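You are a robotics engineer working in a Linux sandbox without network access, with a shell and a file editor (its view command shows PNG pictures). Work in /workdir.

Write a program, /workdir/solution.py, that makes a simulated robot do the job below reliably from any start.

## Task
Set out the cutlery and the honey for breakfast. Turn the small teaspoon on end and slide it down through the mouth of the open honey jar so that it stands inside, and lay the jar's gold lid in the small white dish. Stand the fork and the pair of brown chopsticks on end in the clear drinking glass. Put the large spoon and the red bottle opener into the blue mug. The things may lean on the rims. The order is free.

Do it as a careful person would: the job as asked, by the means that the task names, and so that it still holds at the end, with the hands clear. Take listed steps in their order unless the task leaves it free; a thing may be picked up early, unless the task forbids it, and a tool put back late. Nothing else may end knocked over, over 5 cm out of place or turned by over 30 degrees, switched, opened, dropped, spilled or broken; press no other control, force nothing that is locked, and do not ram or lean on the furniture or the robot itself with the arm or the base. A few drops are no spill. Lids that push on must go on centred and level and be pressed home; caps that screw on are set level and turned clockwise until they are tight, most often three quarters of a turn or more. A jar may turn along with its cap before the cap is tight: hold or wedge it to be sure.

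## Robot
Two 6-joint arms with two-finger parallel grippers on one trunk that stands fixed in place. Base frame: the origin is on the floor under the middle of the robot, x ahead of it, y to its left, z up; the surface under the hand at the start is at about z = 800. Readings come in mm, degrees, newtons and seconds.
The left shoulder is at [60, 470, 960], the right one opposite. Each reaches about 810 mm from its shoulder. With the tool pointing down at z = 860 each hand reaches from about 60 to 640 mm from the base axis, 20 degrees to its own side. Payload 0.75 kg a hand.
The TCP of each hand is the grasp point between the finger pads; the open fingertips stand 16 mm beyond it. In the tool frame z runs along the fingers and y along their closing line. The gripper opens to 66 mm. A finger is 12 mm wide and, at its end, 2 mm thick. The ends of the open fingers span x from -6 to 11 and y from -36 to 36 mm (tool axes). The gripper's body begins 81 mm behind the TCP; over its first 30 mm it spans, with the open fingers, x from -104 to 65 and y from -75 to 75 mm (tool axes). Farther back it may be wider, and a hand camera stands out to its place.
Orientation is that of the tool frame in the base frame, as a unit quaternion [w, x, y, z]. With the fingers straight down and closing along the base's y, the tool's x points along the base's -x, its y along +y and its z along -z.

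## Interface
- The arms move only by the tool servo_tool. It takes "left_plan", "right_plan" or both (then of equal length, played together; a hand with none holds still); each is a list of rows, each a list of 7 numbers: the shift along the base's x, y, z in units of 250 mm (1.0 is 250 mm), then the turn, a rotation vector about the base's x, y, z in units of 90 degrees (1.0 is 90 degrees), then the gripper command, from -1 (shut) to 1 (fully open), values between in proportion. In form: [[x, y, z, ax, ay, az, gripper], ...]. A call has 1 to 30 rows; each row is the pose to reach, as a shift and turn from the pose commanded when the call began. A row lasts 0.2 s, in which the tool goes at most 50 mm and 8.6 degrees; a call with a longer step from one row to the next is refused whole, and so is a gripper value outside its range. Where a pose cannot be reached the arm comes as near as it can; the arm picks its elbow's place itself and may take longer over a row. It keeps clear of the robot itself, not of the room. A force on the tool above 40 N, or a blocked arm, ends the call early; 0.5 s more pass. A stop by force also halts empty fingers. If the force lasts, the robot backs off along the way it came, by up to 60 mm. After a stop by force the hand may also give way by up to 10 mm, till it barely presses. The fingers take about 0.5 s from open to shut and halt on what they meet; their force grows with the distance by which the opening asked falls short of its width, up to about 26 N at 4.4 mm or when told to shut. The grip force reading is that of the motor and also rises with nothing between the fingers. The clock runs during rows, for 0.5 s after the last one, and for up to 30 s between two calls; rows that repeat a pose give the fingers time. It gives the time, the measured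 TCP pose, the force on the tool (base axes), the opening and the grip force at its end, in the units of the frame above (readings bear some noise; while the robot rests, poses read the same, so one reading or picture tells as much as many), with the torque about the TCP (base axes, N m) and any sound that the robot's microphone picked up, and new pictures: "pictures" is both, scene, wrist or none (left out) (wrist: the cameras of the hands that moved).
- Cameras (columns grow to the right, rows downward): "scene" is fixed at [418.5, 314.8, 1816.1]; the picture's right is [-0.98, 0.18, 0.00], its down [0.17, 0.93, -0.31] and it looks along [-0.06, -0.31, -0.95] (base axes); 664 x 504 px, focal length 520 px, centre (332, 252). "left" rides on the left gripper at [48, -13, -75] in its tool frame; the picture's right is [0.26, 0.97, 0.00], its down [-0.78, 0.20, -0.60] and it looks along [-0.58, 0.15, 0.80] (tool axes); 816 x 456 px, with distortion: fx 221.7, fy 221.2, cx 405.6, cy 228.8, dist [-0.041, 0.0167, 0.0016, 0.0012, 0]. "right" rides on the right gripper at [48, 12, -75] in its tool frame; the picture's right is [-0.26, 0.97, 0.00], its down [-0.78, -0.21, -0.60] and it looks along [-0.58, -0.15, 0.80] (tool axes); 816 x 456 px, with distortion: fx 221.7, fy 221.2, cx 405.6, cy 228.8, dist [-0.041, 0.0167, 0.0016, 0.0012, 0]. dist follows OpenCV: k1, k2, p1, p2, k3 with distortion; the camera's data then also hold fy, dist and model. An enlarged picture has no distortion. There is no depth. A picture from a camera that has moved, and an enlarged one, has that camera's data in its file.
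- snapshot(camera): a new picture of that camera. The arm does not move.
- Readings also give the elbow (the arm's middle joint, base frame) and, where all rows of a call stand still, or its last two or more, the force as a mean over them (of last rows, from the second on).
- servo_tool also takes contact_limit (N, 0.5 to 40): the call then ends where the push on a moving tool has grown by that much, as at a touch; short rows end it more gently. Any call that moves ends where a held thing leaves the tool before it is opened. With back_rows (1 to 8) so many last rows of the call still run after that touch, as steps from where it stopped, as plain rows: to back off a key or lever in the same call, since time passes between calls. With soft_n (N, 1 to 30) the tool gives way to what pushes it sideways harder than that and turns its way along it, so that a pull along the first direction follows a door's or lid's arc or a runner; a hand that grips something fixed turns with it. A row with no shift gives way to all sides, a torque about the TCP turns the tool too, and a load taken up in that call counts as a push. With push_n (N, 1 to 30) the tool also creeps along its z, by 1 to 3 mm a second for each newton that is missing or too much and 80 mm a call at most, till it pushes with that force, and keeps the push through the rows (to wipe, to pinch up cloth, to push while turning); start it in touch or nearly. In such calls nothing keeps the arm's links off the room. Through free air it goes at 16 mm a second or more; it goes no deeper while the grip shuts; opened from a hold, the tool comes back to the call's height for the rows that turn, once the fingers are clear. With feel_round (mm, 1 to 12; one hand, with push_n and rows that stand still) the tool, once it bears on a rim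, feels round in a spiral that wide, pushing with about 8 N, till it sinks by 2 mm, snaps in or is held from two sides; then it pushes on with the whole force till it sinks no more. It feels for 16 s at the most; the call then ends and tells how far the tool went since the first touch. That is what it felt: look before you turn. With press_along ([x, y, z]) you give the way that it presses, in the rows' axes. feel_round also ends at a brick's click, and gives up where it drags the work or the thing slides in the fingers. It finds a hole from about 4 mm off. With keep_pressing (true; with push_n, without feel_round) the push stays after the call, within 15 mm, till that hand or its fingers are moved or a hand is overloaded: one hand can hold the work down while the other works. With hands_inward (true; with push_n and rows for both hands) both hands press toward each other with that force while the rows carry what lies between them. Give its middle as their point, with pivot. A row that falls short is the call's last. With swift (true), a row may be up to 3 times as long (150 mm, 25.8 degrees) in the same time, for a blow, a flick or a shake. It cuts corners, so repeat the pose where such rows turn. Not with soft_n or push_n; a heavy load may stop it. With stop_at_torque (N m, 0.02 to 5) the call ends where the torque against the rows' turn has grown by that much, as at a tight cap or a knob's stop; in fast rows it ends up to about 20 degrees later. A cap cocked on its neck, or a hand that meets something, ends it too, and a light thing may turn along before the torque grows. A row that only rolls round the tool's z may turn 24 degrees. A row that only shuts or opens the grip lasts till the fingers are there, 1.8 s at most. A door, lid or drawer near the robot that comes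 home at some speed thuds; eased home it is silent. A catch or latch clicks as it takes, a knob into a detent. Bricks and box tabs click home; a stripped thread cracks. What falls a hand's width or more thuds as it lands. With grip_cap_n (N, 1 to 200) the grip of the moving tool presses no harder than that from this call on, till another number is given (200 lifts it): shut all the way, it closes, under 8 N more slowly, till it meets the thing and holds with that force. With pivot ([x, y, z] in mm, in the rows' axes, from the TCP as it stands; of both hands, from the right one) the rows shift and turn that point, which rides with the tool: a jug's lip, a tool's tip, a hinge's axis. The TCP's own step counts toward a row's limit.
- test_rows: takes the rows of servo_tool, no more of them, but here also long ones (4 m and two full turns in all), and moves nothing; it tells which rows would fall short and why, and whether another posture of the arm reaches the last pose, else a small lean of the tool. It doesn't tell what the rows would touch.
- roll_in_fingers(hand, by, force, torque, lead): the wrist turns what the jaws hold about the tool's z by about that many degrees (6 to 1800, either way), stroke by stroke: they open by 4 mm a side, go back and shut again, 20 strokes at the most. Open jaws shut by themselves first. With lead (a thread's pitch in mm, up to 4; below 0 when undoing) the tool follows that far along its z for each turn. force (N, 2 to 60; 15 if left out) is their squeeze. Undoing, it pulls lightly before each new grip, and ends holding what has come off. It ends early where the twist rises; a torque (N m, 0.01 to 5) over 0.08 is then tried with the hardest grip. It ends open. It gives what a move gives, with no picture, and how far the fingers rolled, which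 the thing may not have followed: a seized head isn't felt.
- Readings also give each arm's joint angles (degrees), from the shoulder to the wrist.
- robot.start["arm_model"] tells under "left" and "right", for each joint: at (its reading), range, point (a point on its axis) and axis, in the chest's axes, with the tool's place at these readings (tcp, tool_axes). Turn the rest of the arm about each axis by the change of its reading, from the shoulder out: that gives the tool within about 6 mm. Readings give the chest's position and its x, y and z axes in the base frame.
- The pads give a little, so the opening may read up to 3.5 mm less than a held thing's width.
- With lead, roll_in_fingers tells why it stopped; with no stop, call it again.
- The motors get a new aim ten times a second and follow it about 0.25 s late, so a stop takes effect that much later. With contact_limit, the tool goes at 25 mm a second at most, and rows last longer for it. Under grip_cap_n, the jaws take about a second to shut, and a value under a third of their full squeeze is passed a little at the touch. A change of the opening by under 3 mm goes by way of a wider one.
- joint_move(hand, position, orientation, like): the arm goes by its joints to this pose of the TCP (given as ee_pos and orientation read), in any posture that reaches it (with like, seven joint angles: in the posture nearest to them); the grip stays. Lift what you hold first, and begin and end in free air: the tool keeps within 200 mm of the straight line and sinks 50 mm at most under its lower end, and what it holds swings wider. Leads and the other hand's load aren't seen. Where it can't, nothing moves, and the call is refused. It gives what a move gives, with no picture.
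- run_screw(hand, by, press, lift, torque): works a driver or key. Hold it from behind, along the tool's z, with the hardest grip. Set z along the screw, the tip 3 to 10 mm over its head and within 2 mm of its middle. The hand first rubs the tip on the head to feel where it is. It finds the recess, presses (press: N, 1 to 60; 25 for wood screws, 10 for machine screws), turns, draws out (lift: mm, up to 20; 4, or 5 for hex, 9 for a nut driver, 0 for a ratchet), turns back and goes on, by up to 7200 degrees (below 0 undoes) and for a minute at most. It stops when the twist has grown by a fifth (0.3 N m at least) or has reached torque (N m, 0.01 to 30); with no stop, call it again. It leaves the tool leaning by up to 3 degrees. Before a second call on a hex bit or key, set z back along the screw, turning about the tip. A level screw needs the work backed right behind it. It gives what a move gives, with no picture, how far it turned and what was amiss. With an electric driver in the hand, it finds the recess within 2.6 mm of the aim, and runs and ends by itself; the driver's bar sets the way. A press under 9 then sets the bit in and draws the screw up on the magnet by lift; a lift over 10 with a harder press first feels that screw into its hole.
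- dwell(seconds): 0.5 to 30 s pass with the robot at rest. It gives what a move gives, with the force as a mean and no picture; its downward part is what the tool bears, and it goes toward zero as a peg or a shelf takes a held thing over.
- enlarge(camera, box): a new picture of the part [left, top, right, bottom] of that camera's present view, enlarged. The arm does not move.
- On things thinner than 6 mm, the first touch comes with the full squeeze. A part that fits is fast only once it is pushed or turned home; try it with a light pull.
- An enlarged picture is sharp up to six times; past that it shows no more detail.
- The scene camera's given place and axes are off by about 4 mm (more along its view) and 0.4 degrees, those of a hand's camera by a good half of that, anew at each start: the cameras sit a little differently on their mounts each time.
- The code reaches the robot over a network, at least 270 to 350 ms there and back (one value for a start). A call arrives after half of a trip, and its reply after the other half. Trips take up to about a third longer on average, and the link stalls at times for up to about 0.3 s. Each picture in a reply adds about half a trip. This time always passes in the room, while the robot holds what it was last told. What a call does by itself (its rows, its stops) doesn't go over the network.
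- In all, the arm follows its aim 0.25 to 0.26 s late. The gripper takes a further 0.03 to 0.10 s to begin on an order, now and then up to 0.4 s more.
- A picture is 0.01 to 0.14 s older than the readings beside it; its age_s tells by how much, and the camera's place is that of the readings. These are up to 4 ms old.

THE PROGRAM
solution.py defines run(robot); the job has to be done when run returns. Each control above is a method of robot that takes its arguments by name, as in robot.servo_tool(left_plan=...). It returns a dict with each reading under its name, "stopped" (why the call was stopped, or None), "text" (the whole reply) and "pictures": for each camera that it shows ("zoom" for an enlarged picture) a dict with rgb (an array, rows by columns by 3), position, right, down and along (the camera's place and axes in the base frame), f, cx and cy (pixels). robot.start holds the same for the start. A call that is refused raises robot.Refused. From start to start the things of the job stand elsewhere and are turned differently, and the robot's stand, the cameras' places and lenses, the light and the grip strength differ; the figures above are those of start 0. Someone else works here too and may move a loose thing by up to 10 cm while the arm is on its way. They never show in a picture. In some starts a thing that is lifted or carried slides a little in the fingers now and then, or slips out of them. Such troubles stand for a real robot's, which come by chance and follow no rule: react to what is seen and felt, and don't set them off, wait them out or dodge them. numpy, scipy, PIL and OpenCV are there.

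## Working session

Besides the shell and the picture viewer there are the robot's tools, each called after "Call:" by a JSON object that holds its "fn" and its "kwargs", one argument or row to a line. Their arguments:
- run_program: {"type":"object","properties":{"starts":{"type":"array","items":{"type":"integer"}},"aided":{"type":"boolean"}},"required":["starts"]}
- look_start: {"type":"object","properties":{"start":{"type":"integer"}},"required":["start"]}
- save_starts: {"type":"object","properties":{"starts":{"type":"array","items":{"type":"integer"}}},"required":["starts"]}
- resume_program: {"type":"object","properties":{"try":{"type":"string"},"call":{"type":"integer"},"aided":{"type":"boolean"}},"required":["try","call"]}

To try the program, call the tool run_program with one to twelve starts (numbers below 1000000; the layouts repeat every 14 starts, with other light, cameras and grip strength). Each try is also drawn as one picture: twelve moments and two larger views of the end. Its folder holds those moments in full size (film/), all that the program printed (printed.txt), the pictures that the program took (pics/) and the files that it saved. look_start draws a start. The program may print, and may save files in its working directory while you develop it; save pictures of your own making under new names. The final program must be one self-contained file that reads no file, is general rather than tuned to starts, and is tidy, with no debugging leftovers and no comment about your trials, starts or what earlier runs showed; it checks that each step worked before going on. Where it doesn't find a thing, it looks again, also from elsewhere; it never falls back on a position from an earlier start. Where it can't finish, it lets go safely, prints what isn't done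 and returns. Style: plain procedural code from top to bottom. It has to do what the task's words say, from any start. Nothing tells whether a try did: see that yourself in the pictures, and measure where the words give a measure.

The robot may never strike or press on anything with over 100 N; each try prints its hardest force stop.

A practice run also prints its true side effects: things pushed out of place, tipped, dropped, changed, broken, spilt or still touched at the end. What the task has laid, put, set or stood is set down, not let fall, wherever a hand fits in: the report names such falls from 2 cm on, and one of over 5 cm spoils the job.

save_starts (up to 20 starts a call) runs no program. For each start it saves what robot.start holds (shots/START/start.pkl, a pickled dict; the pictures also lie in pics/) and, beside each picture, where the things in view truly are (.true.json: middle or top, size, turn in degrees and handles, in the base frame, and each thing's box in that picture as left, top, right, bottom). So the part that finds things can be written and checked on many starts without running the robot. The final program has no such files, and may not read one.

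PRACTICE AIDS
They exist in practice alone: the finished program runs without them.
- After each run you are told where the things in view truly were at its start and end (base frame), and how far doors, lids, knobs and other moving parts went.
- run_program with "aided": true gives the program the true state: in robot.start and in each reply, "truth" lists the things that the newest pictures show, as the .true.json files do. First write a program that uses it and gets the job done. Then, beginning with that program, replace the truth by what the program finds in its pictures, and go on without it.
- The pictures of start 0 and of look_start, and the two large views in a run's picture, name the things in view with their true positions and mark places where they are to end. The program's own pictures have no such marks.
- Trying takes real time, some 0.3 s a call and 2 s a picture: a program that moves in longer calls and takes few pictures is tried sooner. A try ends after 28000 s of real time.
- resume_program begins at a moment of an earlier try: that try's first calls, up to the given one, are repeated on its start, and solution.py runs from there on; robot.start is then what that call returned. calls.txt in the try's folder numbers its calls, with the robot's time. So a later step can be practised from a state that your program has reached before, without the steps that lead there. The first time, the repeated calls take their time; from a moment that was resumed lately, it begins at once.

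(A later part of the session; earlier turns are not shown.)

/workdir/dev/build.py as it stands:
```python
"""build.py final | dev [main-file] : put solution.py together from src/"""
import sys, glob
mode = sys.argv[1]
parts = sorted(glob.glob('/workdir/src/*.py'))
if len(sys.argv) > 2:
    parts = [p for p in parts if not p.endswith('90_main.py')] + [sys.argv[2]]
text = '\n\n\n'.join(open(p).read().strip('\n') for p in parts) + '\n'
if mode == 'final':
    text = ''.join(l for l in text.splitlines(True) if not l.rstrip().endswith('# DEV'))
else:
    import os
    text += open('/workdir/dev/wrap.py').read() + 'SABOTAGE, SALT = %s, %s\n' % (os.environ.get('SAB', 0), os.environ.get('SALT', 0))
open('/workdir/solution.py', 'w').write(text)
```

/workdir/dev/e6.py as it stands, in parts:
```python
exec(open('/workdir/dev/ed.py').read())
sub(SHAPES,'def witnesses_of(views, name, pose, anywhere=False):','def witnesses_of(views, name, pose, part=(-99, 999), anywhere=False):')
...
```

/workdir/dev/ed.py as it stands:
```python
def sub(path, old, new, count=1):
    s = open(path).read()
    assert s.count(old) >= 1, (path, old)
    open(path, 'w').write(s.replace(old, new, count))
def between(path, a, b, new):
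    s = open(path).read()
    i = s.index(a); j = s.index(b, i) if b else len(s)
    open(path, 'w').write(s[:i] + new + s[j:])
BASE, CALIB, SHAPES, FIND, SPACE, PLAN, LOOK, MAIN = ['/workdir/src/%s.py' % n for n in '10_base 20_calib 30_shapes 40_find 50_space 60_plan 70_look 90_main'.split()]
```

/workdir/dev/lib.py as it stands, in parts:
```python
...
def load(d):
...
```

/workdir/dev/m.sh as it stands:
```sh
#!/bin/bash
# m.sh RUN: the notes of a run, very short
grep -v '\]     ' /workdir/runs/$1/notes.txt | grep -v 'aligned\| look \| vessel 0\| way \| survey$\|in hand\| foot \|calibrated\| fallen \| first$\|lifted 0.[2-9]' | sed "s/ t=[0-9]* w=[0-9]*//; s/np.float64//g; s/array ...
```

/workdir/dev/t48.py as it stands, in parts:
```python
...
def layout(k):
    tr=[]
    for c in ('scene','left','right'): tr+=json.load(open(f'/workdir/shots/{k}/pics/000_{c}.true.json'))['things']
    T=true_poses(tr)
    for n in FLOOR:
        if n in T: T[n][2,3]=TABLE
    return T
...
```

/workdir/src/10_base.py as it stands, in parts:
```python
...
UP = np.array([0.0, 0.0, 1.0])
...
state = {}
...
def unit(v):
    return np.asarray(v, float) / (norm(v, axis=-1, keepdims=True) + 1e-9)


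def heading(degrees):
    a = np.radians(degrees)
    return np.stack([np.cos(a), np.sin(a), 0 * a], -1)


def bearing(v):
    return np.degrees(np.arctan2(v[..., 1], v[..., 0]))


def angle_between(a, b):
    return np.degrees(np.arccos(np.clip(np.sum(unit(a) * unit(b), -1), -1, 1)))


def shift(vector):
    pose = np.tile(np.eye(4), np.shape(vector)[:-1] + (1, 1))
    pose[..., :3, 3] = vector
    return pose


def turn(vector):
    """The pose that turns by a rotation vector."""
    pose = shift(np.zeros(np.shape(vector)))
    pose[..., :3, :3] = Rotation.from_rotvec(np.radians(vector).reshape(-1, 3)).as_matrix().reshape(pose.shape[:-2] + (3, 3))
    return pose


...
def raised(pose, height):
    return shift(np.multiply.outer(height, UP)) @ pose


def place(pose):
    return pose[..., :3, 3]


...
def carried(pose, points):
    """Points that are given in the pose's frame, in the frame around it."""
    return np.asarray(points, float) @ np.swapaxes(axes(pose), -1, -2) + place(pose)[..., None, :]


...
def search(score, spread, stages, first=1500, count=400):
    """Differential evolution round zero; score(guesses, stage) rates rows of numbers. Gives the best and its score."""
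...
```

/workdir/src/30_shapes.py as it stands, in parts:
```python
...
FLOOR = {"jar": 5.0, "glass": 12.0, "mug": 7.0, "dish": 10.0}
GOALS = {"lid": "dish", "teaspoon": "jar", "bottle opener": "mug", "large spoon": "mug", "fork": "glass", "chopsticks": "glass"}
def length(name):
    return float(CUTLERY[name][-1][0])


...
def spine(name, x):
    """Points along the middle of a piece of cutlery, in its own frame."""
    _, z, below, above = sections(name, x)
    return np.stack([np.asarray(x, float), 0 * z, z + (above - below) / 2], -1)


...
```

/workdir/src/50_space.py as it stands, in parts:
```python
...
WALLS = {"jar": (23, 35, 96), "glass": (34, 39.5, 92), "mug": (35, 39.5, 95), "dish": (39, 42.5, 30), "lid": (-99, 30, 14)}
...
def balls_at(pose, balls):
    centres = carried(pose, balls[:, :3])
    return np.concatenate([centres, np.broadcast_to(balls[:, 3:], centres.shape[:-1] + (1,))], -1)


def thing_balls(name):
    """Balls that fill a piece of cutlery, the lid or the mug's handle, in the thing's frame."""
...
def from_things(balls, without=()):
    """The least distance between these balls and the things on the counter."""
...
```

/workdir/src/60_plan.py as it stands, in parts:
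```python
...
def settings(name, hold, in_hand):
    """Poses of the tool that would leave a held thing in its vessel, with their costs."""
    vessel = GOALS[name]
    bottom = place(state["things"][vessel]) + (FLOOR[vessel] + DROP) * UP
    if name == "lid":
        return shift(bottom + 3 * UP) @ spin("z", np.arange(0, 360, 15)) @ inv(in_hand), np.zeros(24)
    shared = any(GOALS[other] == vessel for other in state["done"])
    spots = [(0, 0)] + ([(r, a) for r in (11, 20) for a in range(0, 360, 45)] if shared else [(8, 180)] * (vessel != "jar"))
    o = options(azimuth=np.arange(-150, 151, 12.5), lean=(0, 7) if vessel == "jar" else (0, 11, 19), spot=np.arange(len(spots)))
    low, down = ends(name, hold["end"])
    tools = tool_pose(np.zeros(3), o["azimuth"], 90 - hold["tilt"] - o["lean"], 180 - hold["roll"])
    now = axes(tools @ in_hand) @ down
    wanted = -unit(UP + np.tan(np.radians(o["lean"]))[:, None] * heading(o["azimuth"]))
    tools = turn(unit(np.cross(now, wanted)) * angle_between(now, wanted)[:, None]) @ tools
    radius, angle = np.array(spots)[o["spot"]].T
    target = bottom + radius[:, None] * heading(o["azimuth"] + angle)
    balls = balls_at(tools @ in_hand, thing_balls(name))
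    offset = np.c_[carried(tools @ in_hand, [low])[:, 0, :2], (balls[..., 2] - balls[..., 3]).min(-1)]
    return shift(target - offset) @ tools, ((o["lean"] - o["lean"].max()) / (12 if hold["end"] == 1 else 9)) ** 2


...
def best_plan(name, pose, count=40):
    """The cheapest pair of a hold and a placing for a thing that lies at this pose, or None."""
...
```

```bash
cd /workdir && dev/m.sh 015_start49 | head -24; echo; dev/m.sh 015_start47 | sed -n '12,40p'; echo; dev/m.sh 015_start52 | head -30
```

```text
[38] lid t 0 r 0 b 0 e0 x 0 left c 0.3
[49] shut 58.5 59.0
[65] in vessel lid 0.41 err[ 4.3 1.1 -0.7]
[70] strays []
[73] teaspoon e1 x 27 t 14 r 0 b 0 left c 0.8
[85] shut 5.1 9.0
[87] lifted 0.00 5.1
[89] swing 44
[104] examined teaspoon 0.38 0 [ 0.1 7.4 56.8] err[ 1.4 -0.4 -0.1]
[104] teaspoon e1 x 27 t -12 r 180 b 0 left c 5.7
[116] shut 1.8 9.0
[120] swing 7
[139] in vessel teaspoon 0.18 err[4.7 6.9 4.9]
[144] strays []
[147] bottle opener e1 x 30 t 14 r 0 b 0 right c 0.7
[158] shut 21.3 23.6
[162] swing 7
[182] in vessel bottle opener 0.27 err[ 2.7 2.9 -1.7]
[187] strays []
[190] large spoon e-1 x 112 t 14 r 0 b 0 right c 4.2
[201] shut 4.9 6.9
[205] swing 2
[224] in vessel large spoon 0.20 err[-1. 0.6 1.3]
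[229] strays []

[137] swing 8
[157] in vessel bottle opener 0.32 err[ 9.2 2. -4. ]
[162] strays []
[165] survey glas[7.4 3.1 0. ]
[165] large spoon e-1 x 112 t 6 r 180 b 0 right c 4.3
[176] shut 3.3 6.9
[180] swing 31
[195] examined large spoon 0.51 -4 [ 1.8 0.3 57.3] err[ 6.4 1.3 -1.1]
[195] large spoon e-1 x 112 t 6 r 180 b 0 right c 4.0
[207] shut 4.9 6.9
[211] swing 69
[226] examined large spoon 0.51 -5 [ 2.1 0.9 57.3] err[ 6.6 1.6 -1.4]
[226] survey glas[7.4 3.2 0. ]
[226] large spoon e-1 x 112 t 6 r 180 b -10 right c 5.4
[238] shut 4.8 6.9
[242] swing 11
[262] in vessel large spoon 0.18 err[5. 1.4 0.9]
[267] strays []
[270] survey glas[7.5 3.2 0. ]
[270] fork e1 x 84 t 6 r 180 b 0 left c 0.5
[281] shut 6.8 6.9
[285] swing 3
[303] in vessel fork 0.24 err[6. 2.8 0.9]
[308] strays []
[311] chopsticks e1 x 112 t 14 r 0 b 0 left c 2.4
[324] shut 11.4 12.8
[328] swing 3
[347] in vessel chopsticks 0.21 err[ 5.9 1.8 -1.4]
[352] strays []

[38] lid t 0 r 0 b 0 e0 x 0 left c 0.3
[49] shut 58.5 59.0
[65] in vessel lid 0.42 err[-1.3 -2.5 -0.3]
[70] strays []
[73] teaspoon no plan e1 x 70 t -6 r 0 b 0 c 0.20 right [349.4 -15. 800. ] -30.00
[83] shut 4.8 6.1
[87] swing 4
[104] examined teaspoon 0.40 -1 [ 0.8 -1.8 57.3] err[-2.2 -3.7 -0.5]
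[104] teaspoon e1 x 27 t 6 r 180 b 0 right c 1.1
[115] shut 7.4 9.0
[130] examined teaspoon 0.39 -2 [ 0.8 -1.8 57.3] err[-2. -3.6 -0.5]
[130] teaspoon e1 x 27 t 22 r 0 b 0 left c 2.1
[141] shut 7.9 9.0
[143] lifted 0.00 7.9
[145] swing 36
[160] examined teaspoon 0.40 -1 [ 0.8 -1.1 57.3] err[-1.8 -3.7 -0.2]
[160] teaspoon e1 x 27 t 6 r 180 b 0 right c 1.3
[171] shut 7.5 9.0
[195] in vessel teaspoon 0.18 err[ 0.6 -4.4 0.4]
[200] strays []
[203] bottle opener e1 x 30 t 14 r 0 b 0 right c 0.5
[214] shut 21.3 23.6
[218] swing 7
[239] in vessel bottle opener 0.32 err[-0.4 -5.9 -0.8]
[244] strays []
[247] large spoon e-1 x 112 t 14 r 180 b 0 right c 4.1
[258] shut 4.8 6.9
[262] swing 5
[284] in vessel large spoon 0.22 err[-2.1 -4.1 0.7]
[289] strays []
```

```bash
cd /workdir && cat > dev/t75.py <<'EOF'
import pickle,sys,re,numpy as np
np.set_printoptions(precision=0,suppress=True)
rows=[]
for d in sys.argv[1:]:
    try: f=open(f'/workdir/runs/{d}/log.pkl','rb'); notes=open(f'/workdir/runs/{d}/notes.txt').read()
    except Exception: continue
    if 'spent' not in notes: continue
    C=[]; T={}
    while True:
        try: e=pickle.load(f)
        except Exception: break
        if isinstance(e,list): break
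        if e[0] in('image','keep'): continue
        r=e[2] if isinstance(e[2],dict) else {}
        for t in r.get('truth') or []:
            if 'centre' in t: T[t['name']]=t
        C.append((e[0],e[1],dict(T)))
    m=list(re.finditer(r"\[(\d+) t[^\n]*\]  chopsticks \{'end': (-?1)",notes))
    if not m: continue
    k=re.search(r"\[(\d+) t[^\n]*\]  foot",notes[m[-1].end():])
    if not k: continue
    n=int(k[1])
    while n<len(C) and not(C[n][0]=='servo_tool' and list(C[n][1].values())[0][-1][6]>-0.99): n+=1
    def st(i,name='chopsticks'):
        t=C[i][2][name]; g=np.array(C[i][2]['tumbler']['centre']); c=np.array(t['centre'])
        L=115 if name=='chopsticks' else 97
        dn=np.array([np.cos(np.radians(t['yaw']))*np.cos(np.radians(t['tilt'])),np.sin(np.radians(t['yaw']))*np.cos(np.radians(t['tilt'])),-np.sin(np.radians(t['tilt']))])
        ft=c+L*dn-g
        return t['tilt'],t['yaw'],ft[:2],t['foot_top_z'][0]-800
    a,b,c,z,fk=st(n-1),st(n),st(n+1),st(len(C)-1),st(n-1,'fork')
    rel=lambda y:(y-fk[1]+180)%360-180
    rows.append((z[0],'%s held t%d y%d r%d z%d | open t%d y%d z%d | back t%d z%d | end t%d y%d r%d z%d'%(d[1:].replace('_start','/'),a[0],rel(a[1]),np.linalg.norm(a[2]),a[3],b[0],rel(b[1]),b[3],c[0],c[3],z[0],rel(z[1]),np.linalg.norm(z[2]),z[3])))
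for r in sorted(rows): print(r[1])
EOF
python3 dev/t75.py $(ls runs | grep '^00[89]\|^01[0345]')
```

```text
10/16 held t72 y-97 r22 z20 | open t43 y-106 z30 | back t43 z30 | end t43 y-106 r32 z30
15/49 held t73 y-113 r17 z23 | open t43 y-116 z29 | back t43 z29 | end t43 y-116 r33 z29
15/53 held t71 y103 r25 z19 | open t44 y107 z27 | back t44 z27 | end t44 y107 r33 z27
10/23 held t70 y-99 r28 z19 | open t46 y-109 z22 | back t46 z22 | end t46 y-109 r32 z22
15/50 held t78 y-106 r24 z17 | open t46 y-108 z23 | back t46 z23 | end t46 y-108 r33 z23
14/36 held t79 y33 r27 z19 | open t47 y21 z21 | back t47 z21 | end t47 y21 r33 z21
10/19 held t70 y103 r26 z17 | open t48 y107 z18 | back t48 z18 | end t48 y107 r32 z18
10/22 held t80 y-117 r20 z18 | open t48 y-119 z19 | back t48 z19 | end t48 y-119 r32 z19
13/29 held t71 y-113 r25 z16 | open t48 y-115 z19 | back t48 z19 | end t48 y-115 r32 z19
13/33 held t77 y115 r25 z16 | open t48 y114 z19 | back t48 z19 | end t48 y114 r32 z19
15/47 held t71 y101 r24 z19 | open t48 y111 z19 | back t48 z19 | end t48 y111 r32 z19
13/25 held t78 y119 r24 z18 | open t49 y121 z18 | back t49 z18 | end t49 y121 r32 z18
13/26 held t79 y64 r23 z19 | open t49 y67 z16 | back t49 z16 | end t49 y67 r32 z16
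13/27 held t78 y-115 r25 z16 | open t49 y-118 z17 | back t49 z17 | end t49 y-118 r32 z17
10/18 held t71 y25 r26 z20 | open t51 y19 z13 | back t51 z13 | end t51 y19 r32 z13
14/44 held t77 y-86 r28 z14 | open t51 y-74 z11 | back t51 z11 | end t51 y-74 r31 z11
15/46 held t77 y-77 r22 z20 | open t51 y-73 z11 | back t51 z11 | end t51 y-73 r31 z11
15/48 held t70 y109 r27 z17 | open t51 y101 z11 | back t51 z11 | end t51 y101 r32 z11
15/51 held t79 y26 r21 z18 | open t51 y25 z13 | back t51 z13 | end t51 y25 r31 z13
15/52 held t77 y26 r28 z15 | open t51 y26 z12 | back t51 z12 | end t51 y26 r31 z12
10/21 held t79 y29 r22 z19 | open t53 y13 z11 | back t53 z11 | end t53 y13 r30 z11
10/20 held t70 y-175 r26 z16 | open t54 y-172 z11 | back t54 z11 | end t54 y-172 r28 z11
14/43 held t79 y6 r18 z21 | open t54 y2 z13 | back t54 z13 | end t54 y2 r30 z13
13/28 held t79 y-8 r25 z20 | open t62 y2 z10 | back t62 z10 | end t62 y2 r20 z10
10/31 held t71 y176 r14 z20 | open t64 y-178 z10 | back t64 z10 | end t64 y-178 r13 z10
13/32 held t76 y11 r17 z20 | open t64 y0 z10 | back t64 z10 | end t64 y0 r16 z10
13/30 held t78 y-79 r25 z18 | open t128 y-58 z9 | back t128 z9 | end t128 y-58 r113 z9
```

```bash
cd /workdir && cat dev/t48.py | head -30
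```

```text
exec(open('/workdir/dev/lib.py').read())
import json
L=load('010_start23'); zero(); parked(L); del L
def layout(k):
    tr=[]
    for c in ('scene','left','right'): tr+=json.load(open(f'/workdir/shots/{k}/pics/000_{c}.true.json'))['things']
    T=true_poses(tr)
    for n in FLOOR:
        if n in T: T[n][2,3]=TABLE
    return T
if __name__=='__main__':
  rng=np.random.default_rng(1); name=sys.argv[1]; res=[]
  for k in range(14):
    T=layout(k)
    if any(n not in T for n in FLOOR): print(k,'lacks',[n for n in FLOOR if n not in T]); continue
    state['things']={n:T[n] for n in FLOOR}; state['done']=[]; c=0
    while c<12:
        fd=name in TWO_FACED and rng.random()<0.3
        p=shift(place(T[GOALS[name]])*[1,1,0]+np.r_[rng.normal(size=2)*55-[35,0],0])@spin('z',rng.uniform(0,360))@lying(name,fd)
        if from_things(balls_at(p,thing_balls(name)),[name])<0: continue
        c+=1; state['things'][name]=p; g=grasps(name,p,True); res.append((k,len(g),g[0]['cost'] if g else 99,*carried(p,[middle(name)])[0,:2],bearing(p[:3,0])))
  res=np.array(res); print('none',np.mean(res[:,1]==0).round(2),'cost>8',np.mean(res[:,2]>8).round(2),len(res)); print(res[res[:,1]==0][:,[0,3,4,5]].round().astype(int).tolist())
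```

```bash
cd /workdir && cat > dev/t76.py <<'EOF'
__name__='x'
exec(open('/workdir/dev/t48.py').read())
def settled(name,plan,T):
    v=GOALS[name]; end=plan['hold']['end']; p=plan['way']['down']@inv(plan['hold']['tool'])@T[name]
    foot,shaft=spine(name,np.array([length(name),length(name)-95] if end==1 else [0,95.]))
    a,b=carried(p,[foot,shaft]); az=bearing(b-a); c=place(T[v])
    lo=c-(31 if name=='chopsticks' else 24)*heading(az)+(FLOOR[v]+1)*UP; hi=c+34*heading(az)+WALLS[v][2]*UP
    w=unit(np.cross(b-a,hi-lo))*angle_between(b-a,hi-lo)
    return shift(lo)@turn(w)@shift(-a)@p,az,90-angle_between(b-a,UP),norm((a-c)[:2])
for k in range(14):
    T=layout(k)
    if any(n not in T for n in list(FLOOR)+['fork','chopsticks']): print(k,'lacks'); continue
    row=[]
    for order in (('fork','chopsticks'),('chopsticks','fork')):
        state['things']={n:T[n] for n in list(FLOOR)+list(order)}; state['done']=[]
        for n in order:
            pl=best_plan(n,T[n])
            if not pl: row.append(n[:3]+' none'); break
            p,az,el,r=settled(n,pl,T); state['things'][n]=p; state['done'].append(n)
            ins=from_things(balls_at(raised(pl['way']['down'],np.arange(0,110,10.))@inv(pl['hold']['tool'])@T[n],thing_balls(n)),[n]).min()
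            row.append('%s %s e%d x%d c%.1f az%d el%d r%d in%d room%d'%(n[:3],pl['hold']['hand'][0],pl['hold']['end'],pl['hold']['x'],pl['cost'],az,el,r,ins,pl['way']['room']))
    print(k,' | '.join(row),flush=True)
EOF
OMP_NUM_THREADS=1 python3 dev/t76.py
```

```text
0 for l e1 x84 c0.3 az0 el66 r20 in10 room24 | cho l e1 x112 c2.2 az-87 el70 r25 in4 room32 | cho l e-1 x128 c2.0 az0 el70 r11 in13 room42 | for l e1 x84 c6.7 az12 el74 r27 in-1 room26
1 for l e1 x84 c0.3 az0 el66 r20 in10 room24 | cho l e1 x112 c2.6 az-112 el70 r25 in4 room21 | cho l e-1 x112 c0.5 az0 el70 r11 in13 room27 | for l e1 x84 c6.7 az0 el74 r27 in-1 room26
2 for l e1 x84 c0.3 az0 el66 r20 in10 room24 | cho l e1 x112 c2.2 az-74 el78 r24 in5 room29 | cho l e1 x112 c0.2 az-75 el70 r15 in15 room32 | for l e1 x84 c7.4 az-74 el74 r27 in-1 room26
3 for l e1 x84 c2.4 az-64 el66 r20 in10 room22 | cho l e1 x112 c1.9 az-99 el78 r23 in6 room34 | cho l e1 x112 c0.3 az-75 el70 r15 in15 room32 | for l e1 x84 c7.8 az-65 el74 r25 in0 room20
4 for l e1 x84 c0.3 az-12 el66 r20 in10 room24 | cho l e1 x112 c2.4 az12 el70 r25 in4 room27 | cho l e1 x112 c0.3 az-12 el70 r15 in15 room32 | for l e1 x84 c6.7 az0 el74 r27 in-1 room26
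5 for l e1 x84 c0.5 az-87 el66 r20 in10 room24 | cho l e1 x112 c2.2 az0 el78 r24 in5 room27 | cho l e1 x112 c0.3 az-12 el70 r15 in15 room32 | for l e1 x66 c7.0 az-2 el74 r25 in0 room37
6 for l e1 x84 c2.2 az-101 el66 r20 in10 room25 | cho l e1 x112 c2.3 az0 el70 r25 in4 room30 | cho l e1 x112 c0.3 az-12 el70 r15 in15 room32 | for l e1 x84 c7.8 az-2 el74 r25 in0 room25
7 for l e1 x84 c0.3 az0 el66 r20 in10 room24 | cho l e1 x112 c2.3 az24 el70 r25 in4 room27 | cho l e1 x112 c0.3 az0 el70 r15 in15 room32 | for l e1 x84 c6.7 az12 el74 r27 in-1 room26
8 for l e1 x84 c0.3 az0 el66 r20 in10 room24 | cho r e1 x112 c2.2 az25 el70 r25 in4 room27 | cho l e1 x112 c0.4 az12 el70 r15 in15 room32 | for l e1 x84 c6.7 az12 el74 r27 in-1 room26
9 for l e1 x84 c0.4 az-12 el66 r20 in10 room24 | cho l e1 x112 c2.3 az-99 el70 r25 in4 room32 | cho l e1 x112 c0.3 az-100 el70 r15 in15 room32 | for l e1 x66 c7.3 az-87 el74 r27 in-1 room32
10 for l e1 x48 c1.2 az-87 el66 r20 in10 room58 | cho l e1 x112 c2.3 az37 el78 r23 in6 room21 | cho l e1 x112 c0.3 az-75 el70 r15 in15 room32 | for l e1 x66 c6.9 az-90 el74 r25 in0 room38
11 for l e1 x84 c2.4 az-101 el66 r20 in10 room19 | cho l e1 x112 c2.3 az0 el70 r25 in4 room30 | cho l e1 x112 c0.3 az-12 el70 r15 in15 room32 | for l e1 x84 c8.2 az-2 el74 r25 in0 room25
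12 for l e1 x84 c0.4 az-87 el66 r20 in10 room24 | cho l e1 x112 c2.2 az0 el78 r24 in5 room27 | cho l e1 x112 c0.2 az0 el70 r15 in15 room32 | for l e1 x84 c7.3 az0 el74 r27 in-1 room26
13 for l e1 x84 c0.3 az0 el66 r20 in10 room24 | cho l e1 x112 c2.4 az-75 el78 r24 in5 room25 | cho l e1 x112 c0.4 az0 el70 r15 in15 room32 | for l e1 x84 c6.7 az12 el74 r27 in-1 room26
```

```bash
cd /workdir && cat > dev/t77.py <<'EOF'
import pickle,sys,re,numpy as np
np.set_printoptions(precision=0,suppress=True)
rows=[]
for d in sys.argv[1:]:
    try: f=open(f'/workdir/runs/{d}/log.pkl','rb'); notes=open(f'/workdir/runs/{d}/notes.txt').read()
    except Exception: continue
    C=[]; T={}
    while True:
        try: e=pickle.load(f)
        except Exception: break
        if isinstance(e,list): break
        if e[0] in('image','keep'): continue
        r=e[2] if isinstance(e[2],dict) else {}
        for t in r.get('truth') or []:
            if 'centre' in t: T[t['name'],0]=t
            else: T[t['name'],1]=t
        C.append((e[0],e[1],dict(T)))
    for m in re.finditer(r"\[(\d+) t[^\n]*\]  large spoon \{'end': (-?1), 'x': (\d+)",notes):
        rest=re.split(r"\]  (?:large spoon|fork) [{n]",notes[m.end():])[0]
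        k=re.findall(r"\[(\d+) t[^\n]*\]  foot",rest)
        if not k: continue
        n=int(k[-1]); end=int(m[2])
        while n<len(C) and not(C[n][0]=='servo_tool' and list(C[n][1].values())[0][-1][6]>-0.99): n+=1
        if n+3>=len(C): continue
        def st(i,name='spoon'):
            t=C[i][2][name,0]; g=np.array(C[i][2]['mug',1]['top']); c=np.array(t['centre']); h=np.array(t['handles'][0])
            up=(h-c)*(1 if h[2]>c[2] else -1); up/=np.linalg.norm(up); ft=c-(95 if name=='spoon' else 71)*up-g
            return np.degrees(np.arcsin(up[2])),np.degrees(np.arctan2(up[1],up[0])),np.linalg.norm(ft[:2]),ft[2],t['tilt']
        a,b,z,fk=st(n-1),st(n),st(n+3),st(n-1,'bottle opener')
        rel=lambda y:(y-fk[1]+180)%360-180
        rows.append((end,z[0],'%s e%d held el%d y%d r%d z%d | end el%d y%d r%d z%d t%d'%(d[1:].replace('_start','/'),end,a[0],rel(a[1]),a[2],a[3],z[0],rel(z[1]),*z[2:])))
for r in sorted(rows): print(r[2])
EOF
python3 dev/t77.py $(ls runs | grep '^00[789]\|^01[01345]')
```

```text
11/0 e-1 held el87 y-132 r12 z5 | end el2 y169 r134 z-1 t4
11/12 e-1 held el79 y-40 r8 z7 | end el45 y-56 r38 z5 t46
10/21 e-1 held el77 y-8 r16 z5 | end el45 y-6 r33 z11 t48
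10/19 e-1 held el77 y13 r27 z2 | end el46 y10 r38 z5 t47
13/30 e-1 held el76 y9 r22 z8 | end el46 y6 r38 z5 t48
15/46 e-1 held el77 y10 r23 z7 | end el46 y13 r38 z5 t47
10/22 e-1 held el77 y-73 r12 z7 | end el46 y-80 r36 z3 t46
10/31 e-1 held el79 y-10 r20 z9 | end el46 y6 r37 z4 t48
14/36 e-1 held el76 y4 r23 z7 | end el47 y0 r38 z4 t48
15/49 e-1 held el73 y6 r25 z6 | end el47 y9 r38 z4 t48
13/29 e-1 held el76 y-2 r24 z4 | end el47 y0 r34 z4 t48
13/32 e-1 held el79 y66 r27 z8 | end el47 y136 r35 z3 t48
15/52 e-1 held el66 y-6 r32 z5 | end el48 y-35 r37 z3 t47
10/23 e-1 held el73 y-9 r24 z9 | end el48 y-6 r34 z3 t49
13/25 e-1 held el78 y9 r21 z4 | end el48 y7 r36 z3 t48
11/5 e-1 held el66 y-21 r26 z11 | end el49 y-20 r37 z4 t51
15/47 e-1 held el73 y-43 r32 z9 | end el49 y0 r34 z3 t49
14/44 e-1 held el76 y-12 r18 z6 | end el49 y0 r34 z2 t50
10/16 e-1 held el74 y-1 r22 z12 | end el49 y4 r32 z2 t48
14/43 e-1 held el66 y-1 r32 z12 | end el49 y-30 r35 z3 t49
15/51 e-1 held el76 y-18 r24 z7 | end el49 y-3 r34 z2 t49
10/20 e-1 held el77 y7 r22 z9 | end el50 y5 r34 z1 t48
13/33 e-1 held el76 y23 r26 z6 | end el50 y0 r34 z3 t51
13/26 e-1 held el76 y48 r27 z6 | end el61 y54 r37 z2 t60
15/50 e-1 held el76 y52 r27 z5 | end el63 y52 r36 z2 t62
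11/9 e-1 held el76 y38 r31 z4 | end el65 y42 r35 z1 t64
10/18 e1 held el82 y-24 r23 z5 | end el53 y-30 r29 z0 t55
13/28 e1 held el81 y-5 r24 z9 | end el55 y-28 r28 z-2 t55
15/48 e1 held el80 y18 r24 z7 | end el57 y28 r26 z-3 t59
15/53 e1 held el72 y4 r29 z3 | end el72 y4 r30 z0 t74
13/27 e1 held el87 y-74 r20 z9 | end el77 y60 r23 z0 t82
```

```bash
cd /workdir && cat > /tmp/e.py <<'EOF'
exec(open('/workdir/dev/ed.py').read())
sub(PLAN, """    shared = any(GOALS[other] == vessel for other in state["done"])
    spots = [(0, 0)] + ([(r, a) for r in (11, 20) for a in range(0, 360, 45)] if shared else""", """    mates = [state["things"][other] for other in state["done"] if GOALS[other] == vessel]
    spots = [(0, 0)] + ([(r, a) for r in (11, 20) for a in range(0, 360, 45)] if mates else""")
sub(PLAN, """    return shift(target - offset) @ tools, ((o["lean"] - o["lean"].max()) / (12 if hold["end"] == 1 else 9)) ** 2
""", """    # A piece that fell across another one would have its foot levered up, so both lean the same way.
    leaning = sum(np.sign(pose[2, 0]) * pose[:3, 0] * [1, 1, 0] for pose in mates) + np.zeros(3)
    across = 5 * (norm(leaning) - heading(o["azimuth"]) @ leaning)
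    return shift(target - offset) @ tools, across + ((o["lean"] - o["lean"].max()) / (12 if hold["end"] == 1 else 9)) ** 2
""")
EOF
python3 /tmp/e.py; sed -i "s/for order in (('fork','chopsticks'),('chopsticks','fork')):/for order in (('fork','chopsticks'),('bottle opener','large spoon')):/; s/list(FLOOR)+\['fork','chopsticks'\]/list(FLOOR)+['fork','chopsticks','bottle opener','large spoon']/" dev/t76.py; OMP_NUM_THREADS=1 python3 dev/t76.py
```

```text
0 for l e1 x84 c0.3 az0 el66 r20 in10 room24 | cho l e1 x112 c3.1 az12 el70 r25 in3 room30 | bot r e1 x30 c0.5 az0 el71 r15 in9 room19 | lar r e-1 x112 c5.5 az-25 el84 r20 in2 room22
1 for l e1 x84 c0.3 az0 el66 r20 in10 room24 | cho r e1 x112 c2.9 az24 el70 r25 in4 room26 | bot r e1 x30 c0.6 az-12 el71 r15 in9 room19 | lar r e-1 x112 c5.3 az-37 el84 r20 in2 room22
2 for l e1 x84 c0.3 az0 el66 r20 in10 room24 | cho l e1 x112 c3.1 az-12 el70 r25 in3 room31 | bot r e1 x30 c0.6 az-12 el71 r15 in9 room19 | lar r e-1 x112 c6.8 az-25 el84 r20 in0 room17
3 for l e1 x84 c2.4 az-64 el66 r20 in10 room22 | cho l e1 x112 c2.3 az-74 el78 r20 in5 room30 | bot r e1 x30 c1.2 az0 el79 r12 in10 room21 | lar r e-1 x112 c9.1 az12 el84 r20 in0 room19
4 for l e1 x84 c0.3 az-12 el66 r20 in10 room24 | cho l e1 x112 c2.6 az12 el70 r25 in4 room27 | bot r e1 x30 c0.5 az-12 el71 r15 in9 room19 | lar r e-1 x112 c6.2 az-37 el84 r20 in2 room22
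5 for l e1 x84 c0.5 az-87 el66 r20 in10 room24 | cho l e1 x112 c3.4 az-75 el70 r25 in3 room21 | bot r e1 x30 c0.5 az0 el71 r15 in9 room19 | lar r e-1 x112 c5.8 az-25 el84 r20 in2 room21
6 for l e1 x84 c2.2 az-101 el66 r20 in10 room25 | cho l e1 x112 c3.1 az-75 el70 r25 in4 room21 | bot r e1 x30 c0.7 az62 el71 r15 in9 room19 | lar r e-1 x112 c6.2 az76 el84 r20 in2 room22
7 for l e1 x84 c0.3 az0 el66 r20 in10 room24 | cho l e1 x112 c2.6 az24 el70 r25 in4 room27 | bot r e1 x30 c0.7 az62 el71 r15 in9 room19 | lar r e-1 x112 c5.4 az87 el84 r20 in2 room22
8 for l e1 x84 c0.3 az0 el66 r20 in10 room24 | cho r e1 x112 c2.5 az25 el70 r25 in4 room27 | bot r e1 x30 c0.6 az50 el71 r15 in9 room19 | lar r e-1 x112 c6.0 az74 el84 r20 in2 room20
9 for l e1 x84 c0.4 az-12 el66 r20 in10 room24 | cho r e1 x112 c2.6 az12 el70 r25 in4 room27 | bot r e1 x30 c1.0 az-12 el71 r15 in9 room19 | lar r e-1 x112 c5.2 az-37 el84 r20 in2 room22
10 for l e1 x48 c1.2 az-87 el66 r20 in10 room58 | cho l e1 x112 c2.6 az-62 el70 r25 in4 room27 | bot r e1 x30 c0.5 az-12 el71 r15 in9 room19 | lar r e-1 x112 c5.8 az-37 el84 r20 in2 room21
11 for l e1 x84 c2.4 az-101 el66 r20 in10 room19 | cho l e1 x112 c3.1 az-75 el70 r25 in4 room25 | bot r e1 x30 c0.6 az50 el71 r15 in9 room19 | lar r e-1 x112 c6.0 az74 el84 r20 in2 room22
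12 for l e1 x84 c0.4 az-87 el66 r20 in10 room24 | cho l e1 x112 c3.5 az-100 el70 r25 in3 room30 | bot r e1 x30 c0.7 az-12 el71 r15 in9 room19 | lar r e-1 x112 c5.3 az-37 el84 r20 in2 room20
13 for l e1 x84 c0.3 az0 el66 r20 in10 room24 | cho l e1 x112 c2.7 az24 el70 r25 in4 room27 | bot r e1 x30 c0.5 az-12 el71 r15 in9 room19 | lar r e1 x72 c14.4 az-127 el86 r16 in-3 room15
```

```bash
cd /workdir && python3 dev/build.py dev && python3 -c "import solution"
```

```text
(no output)
```

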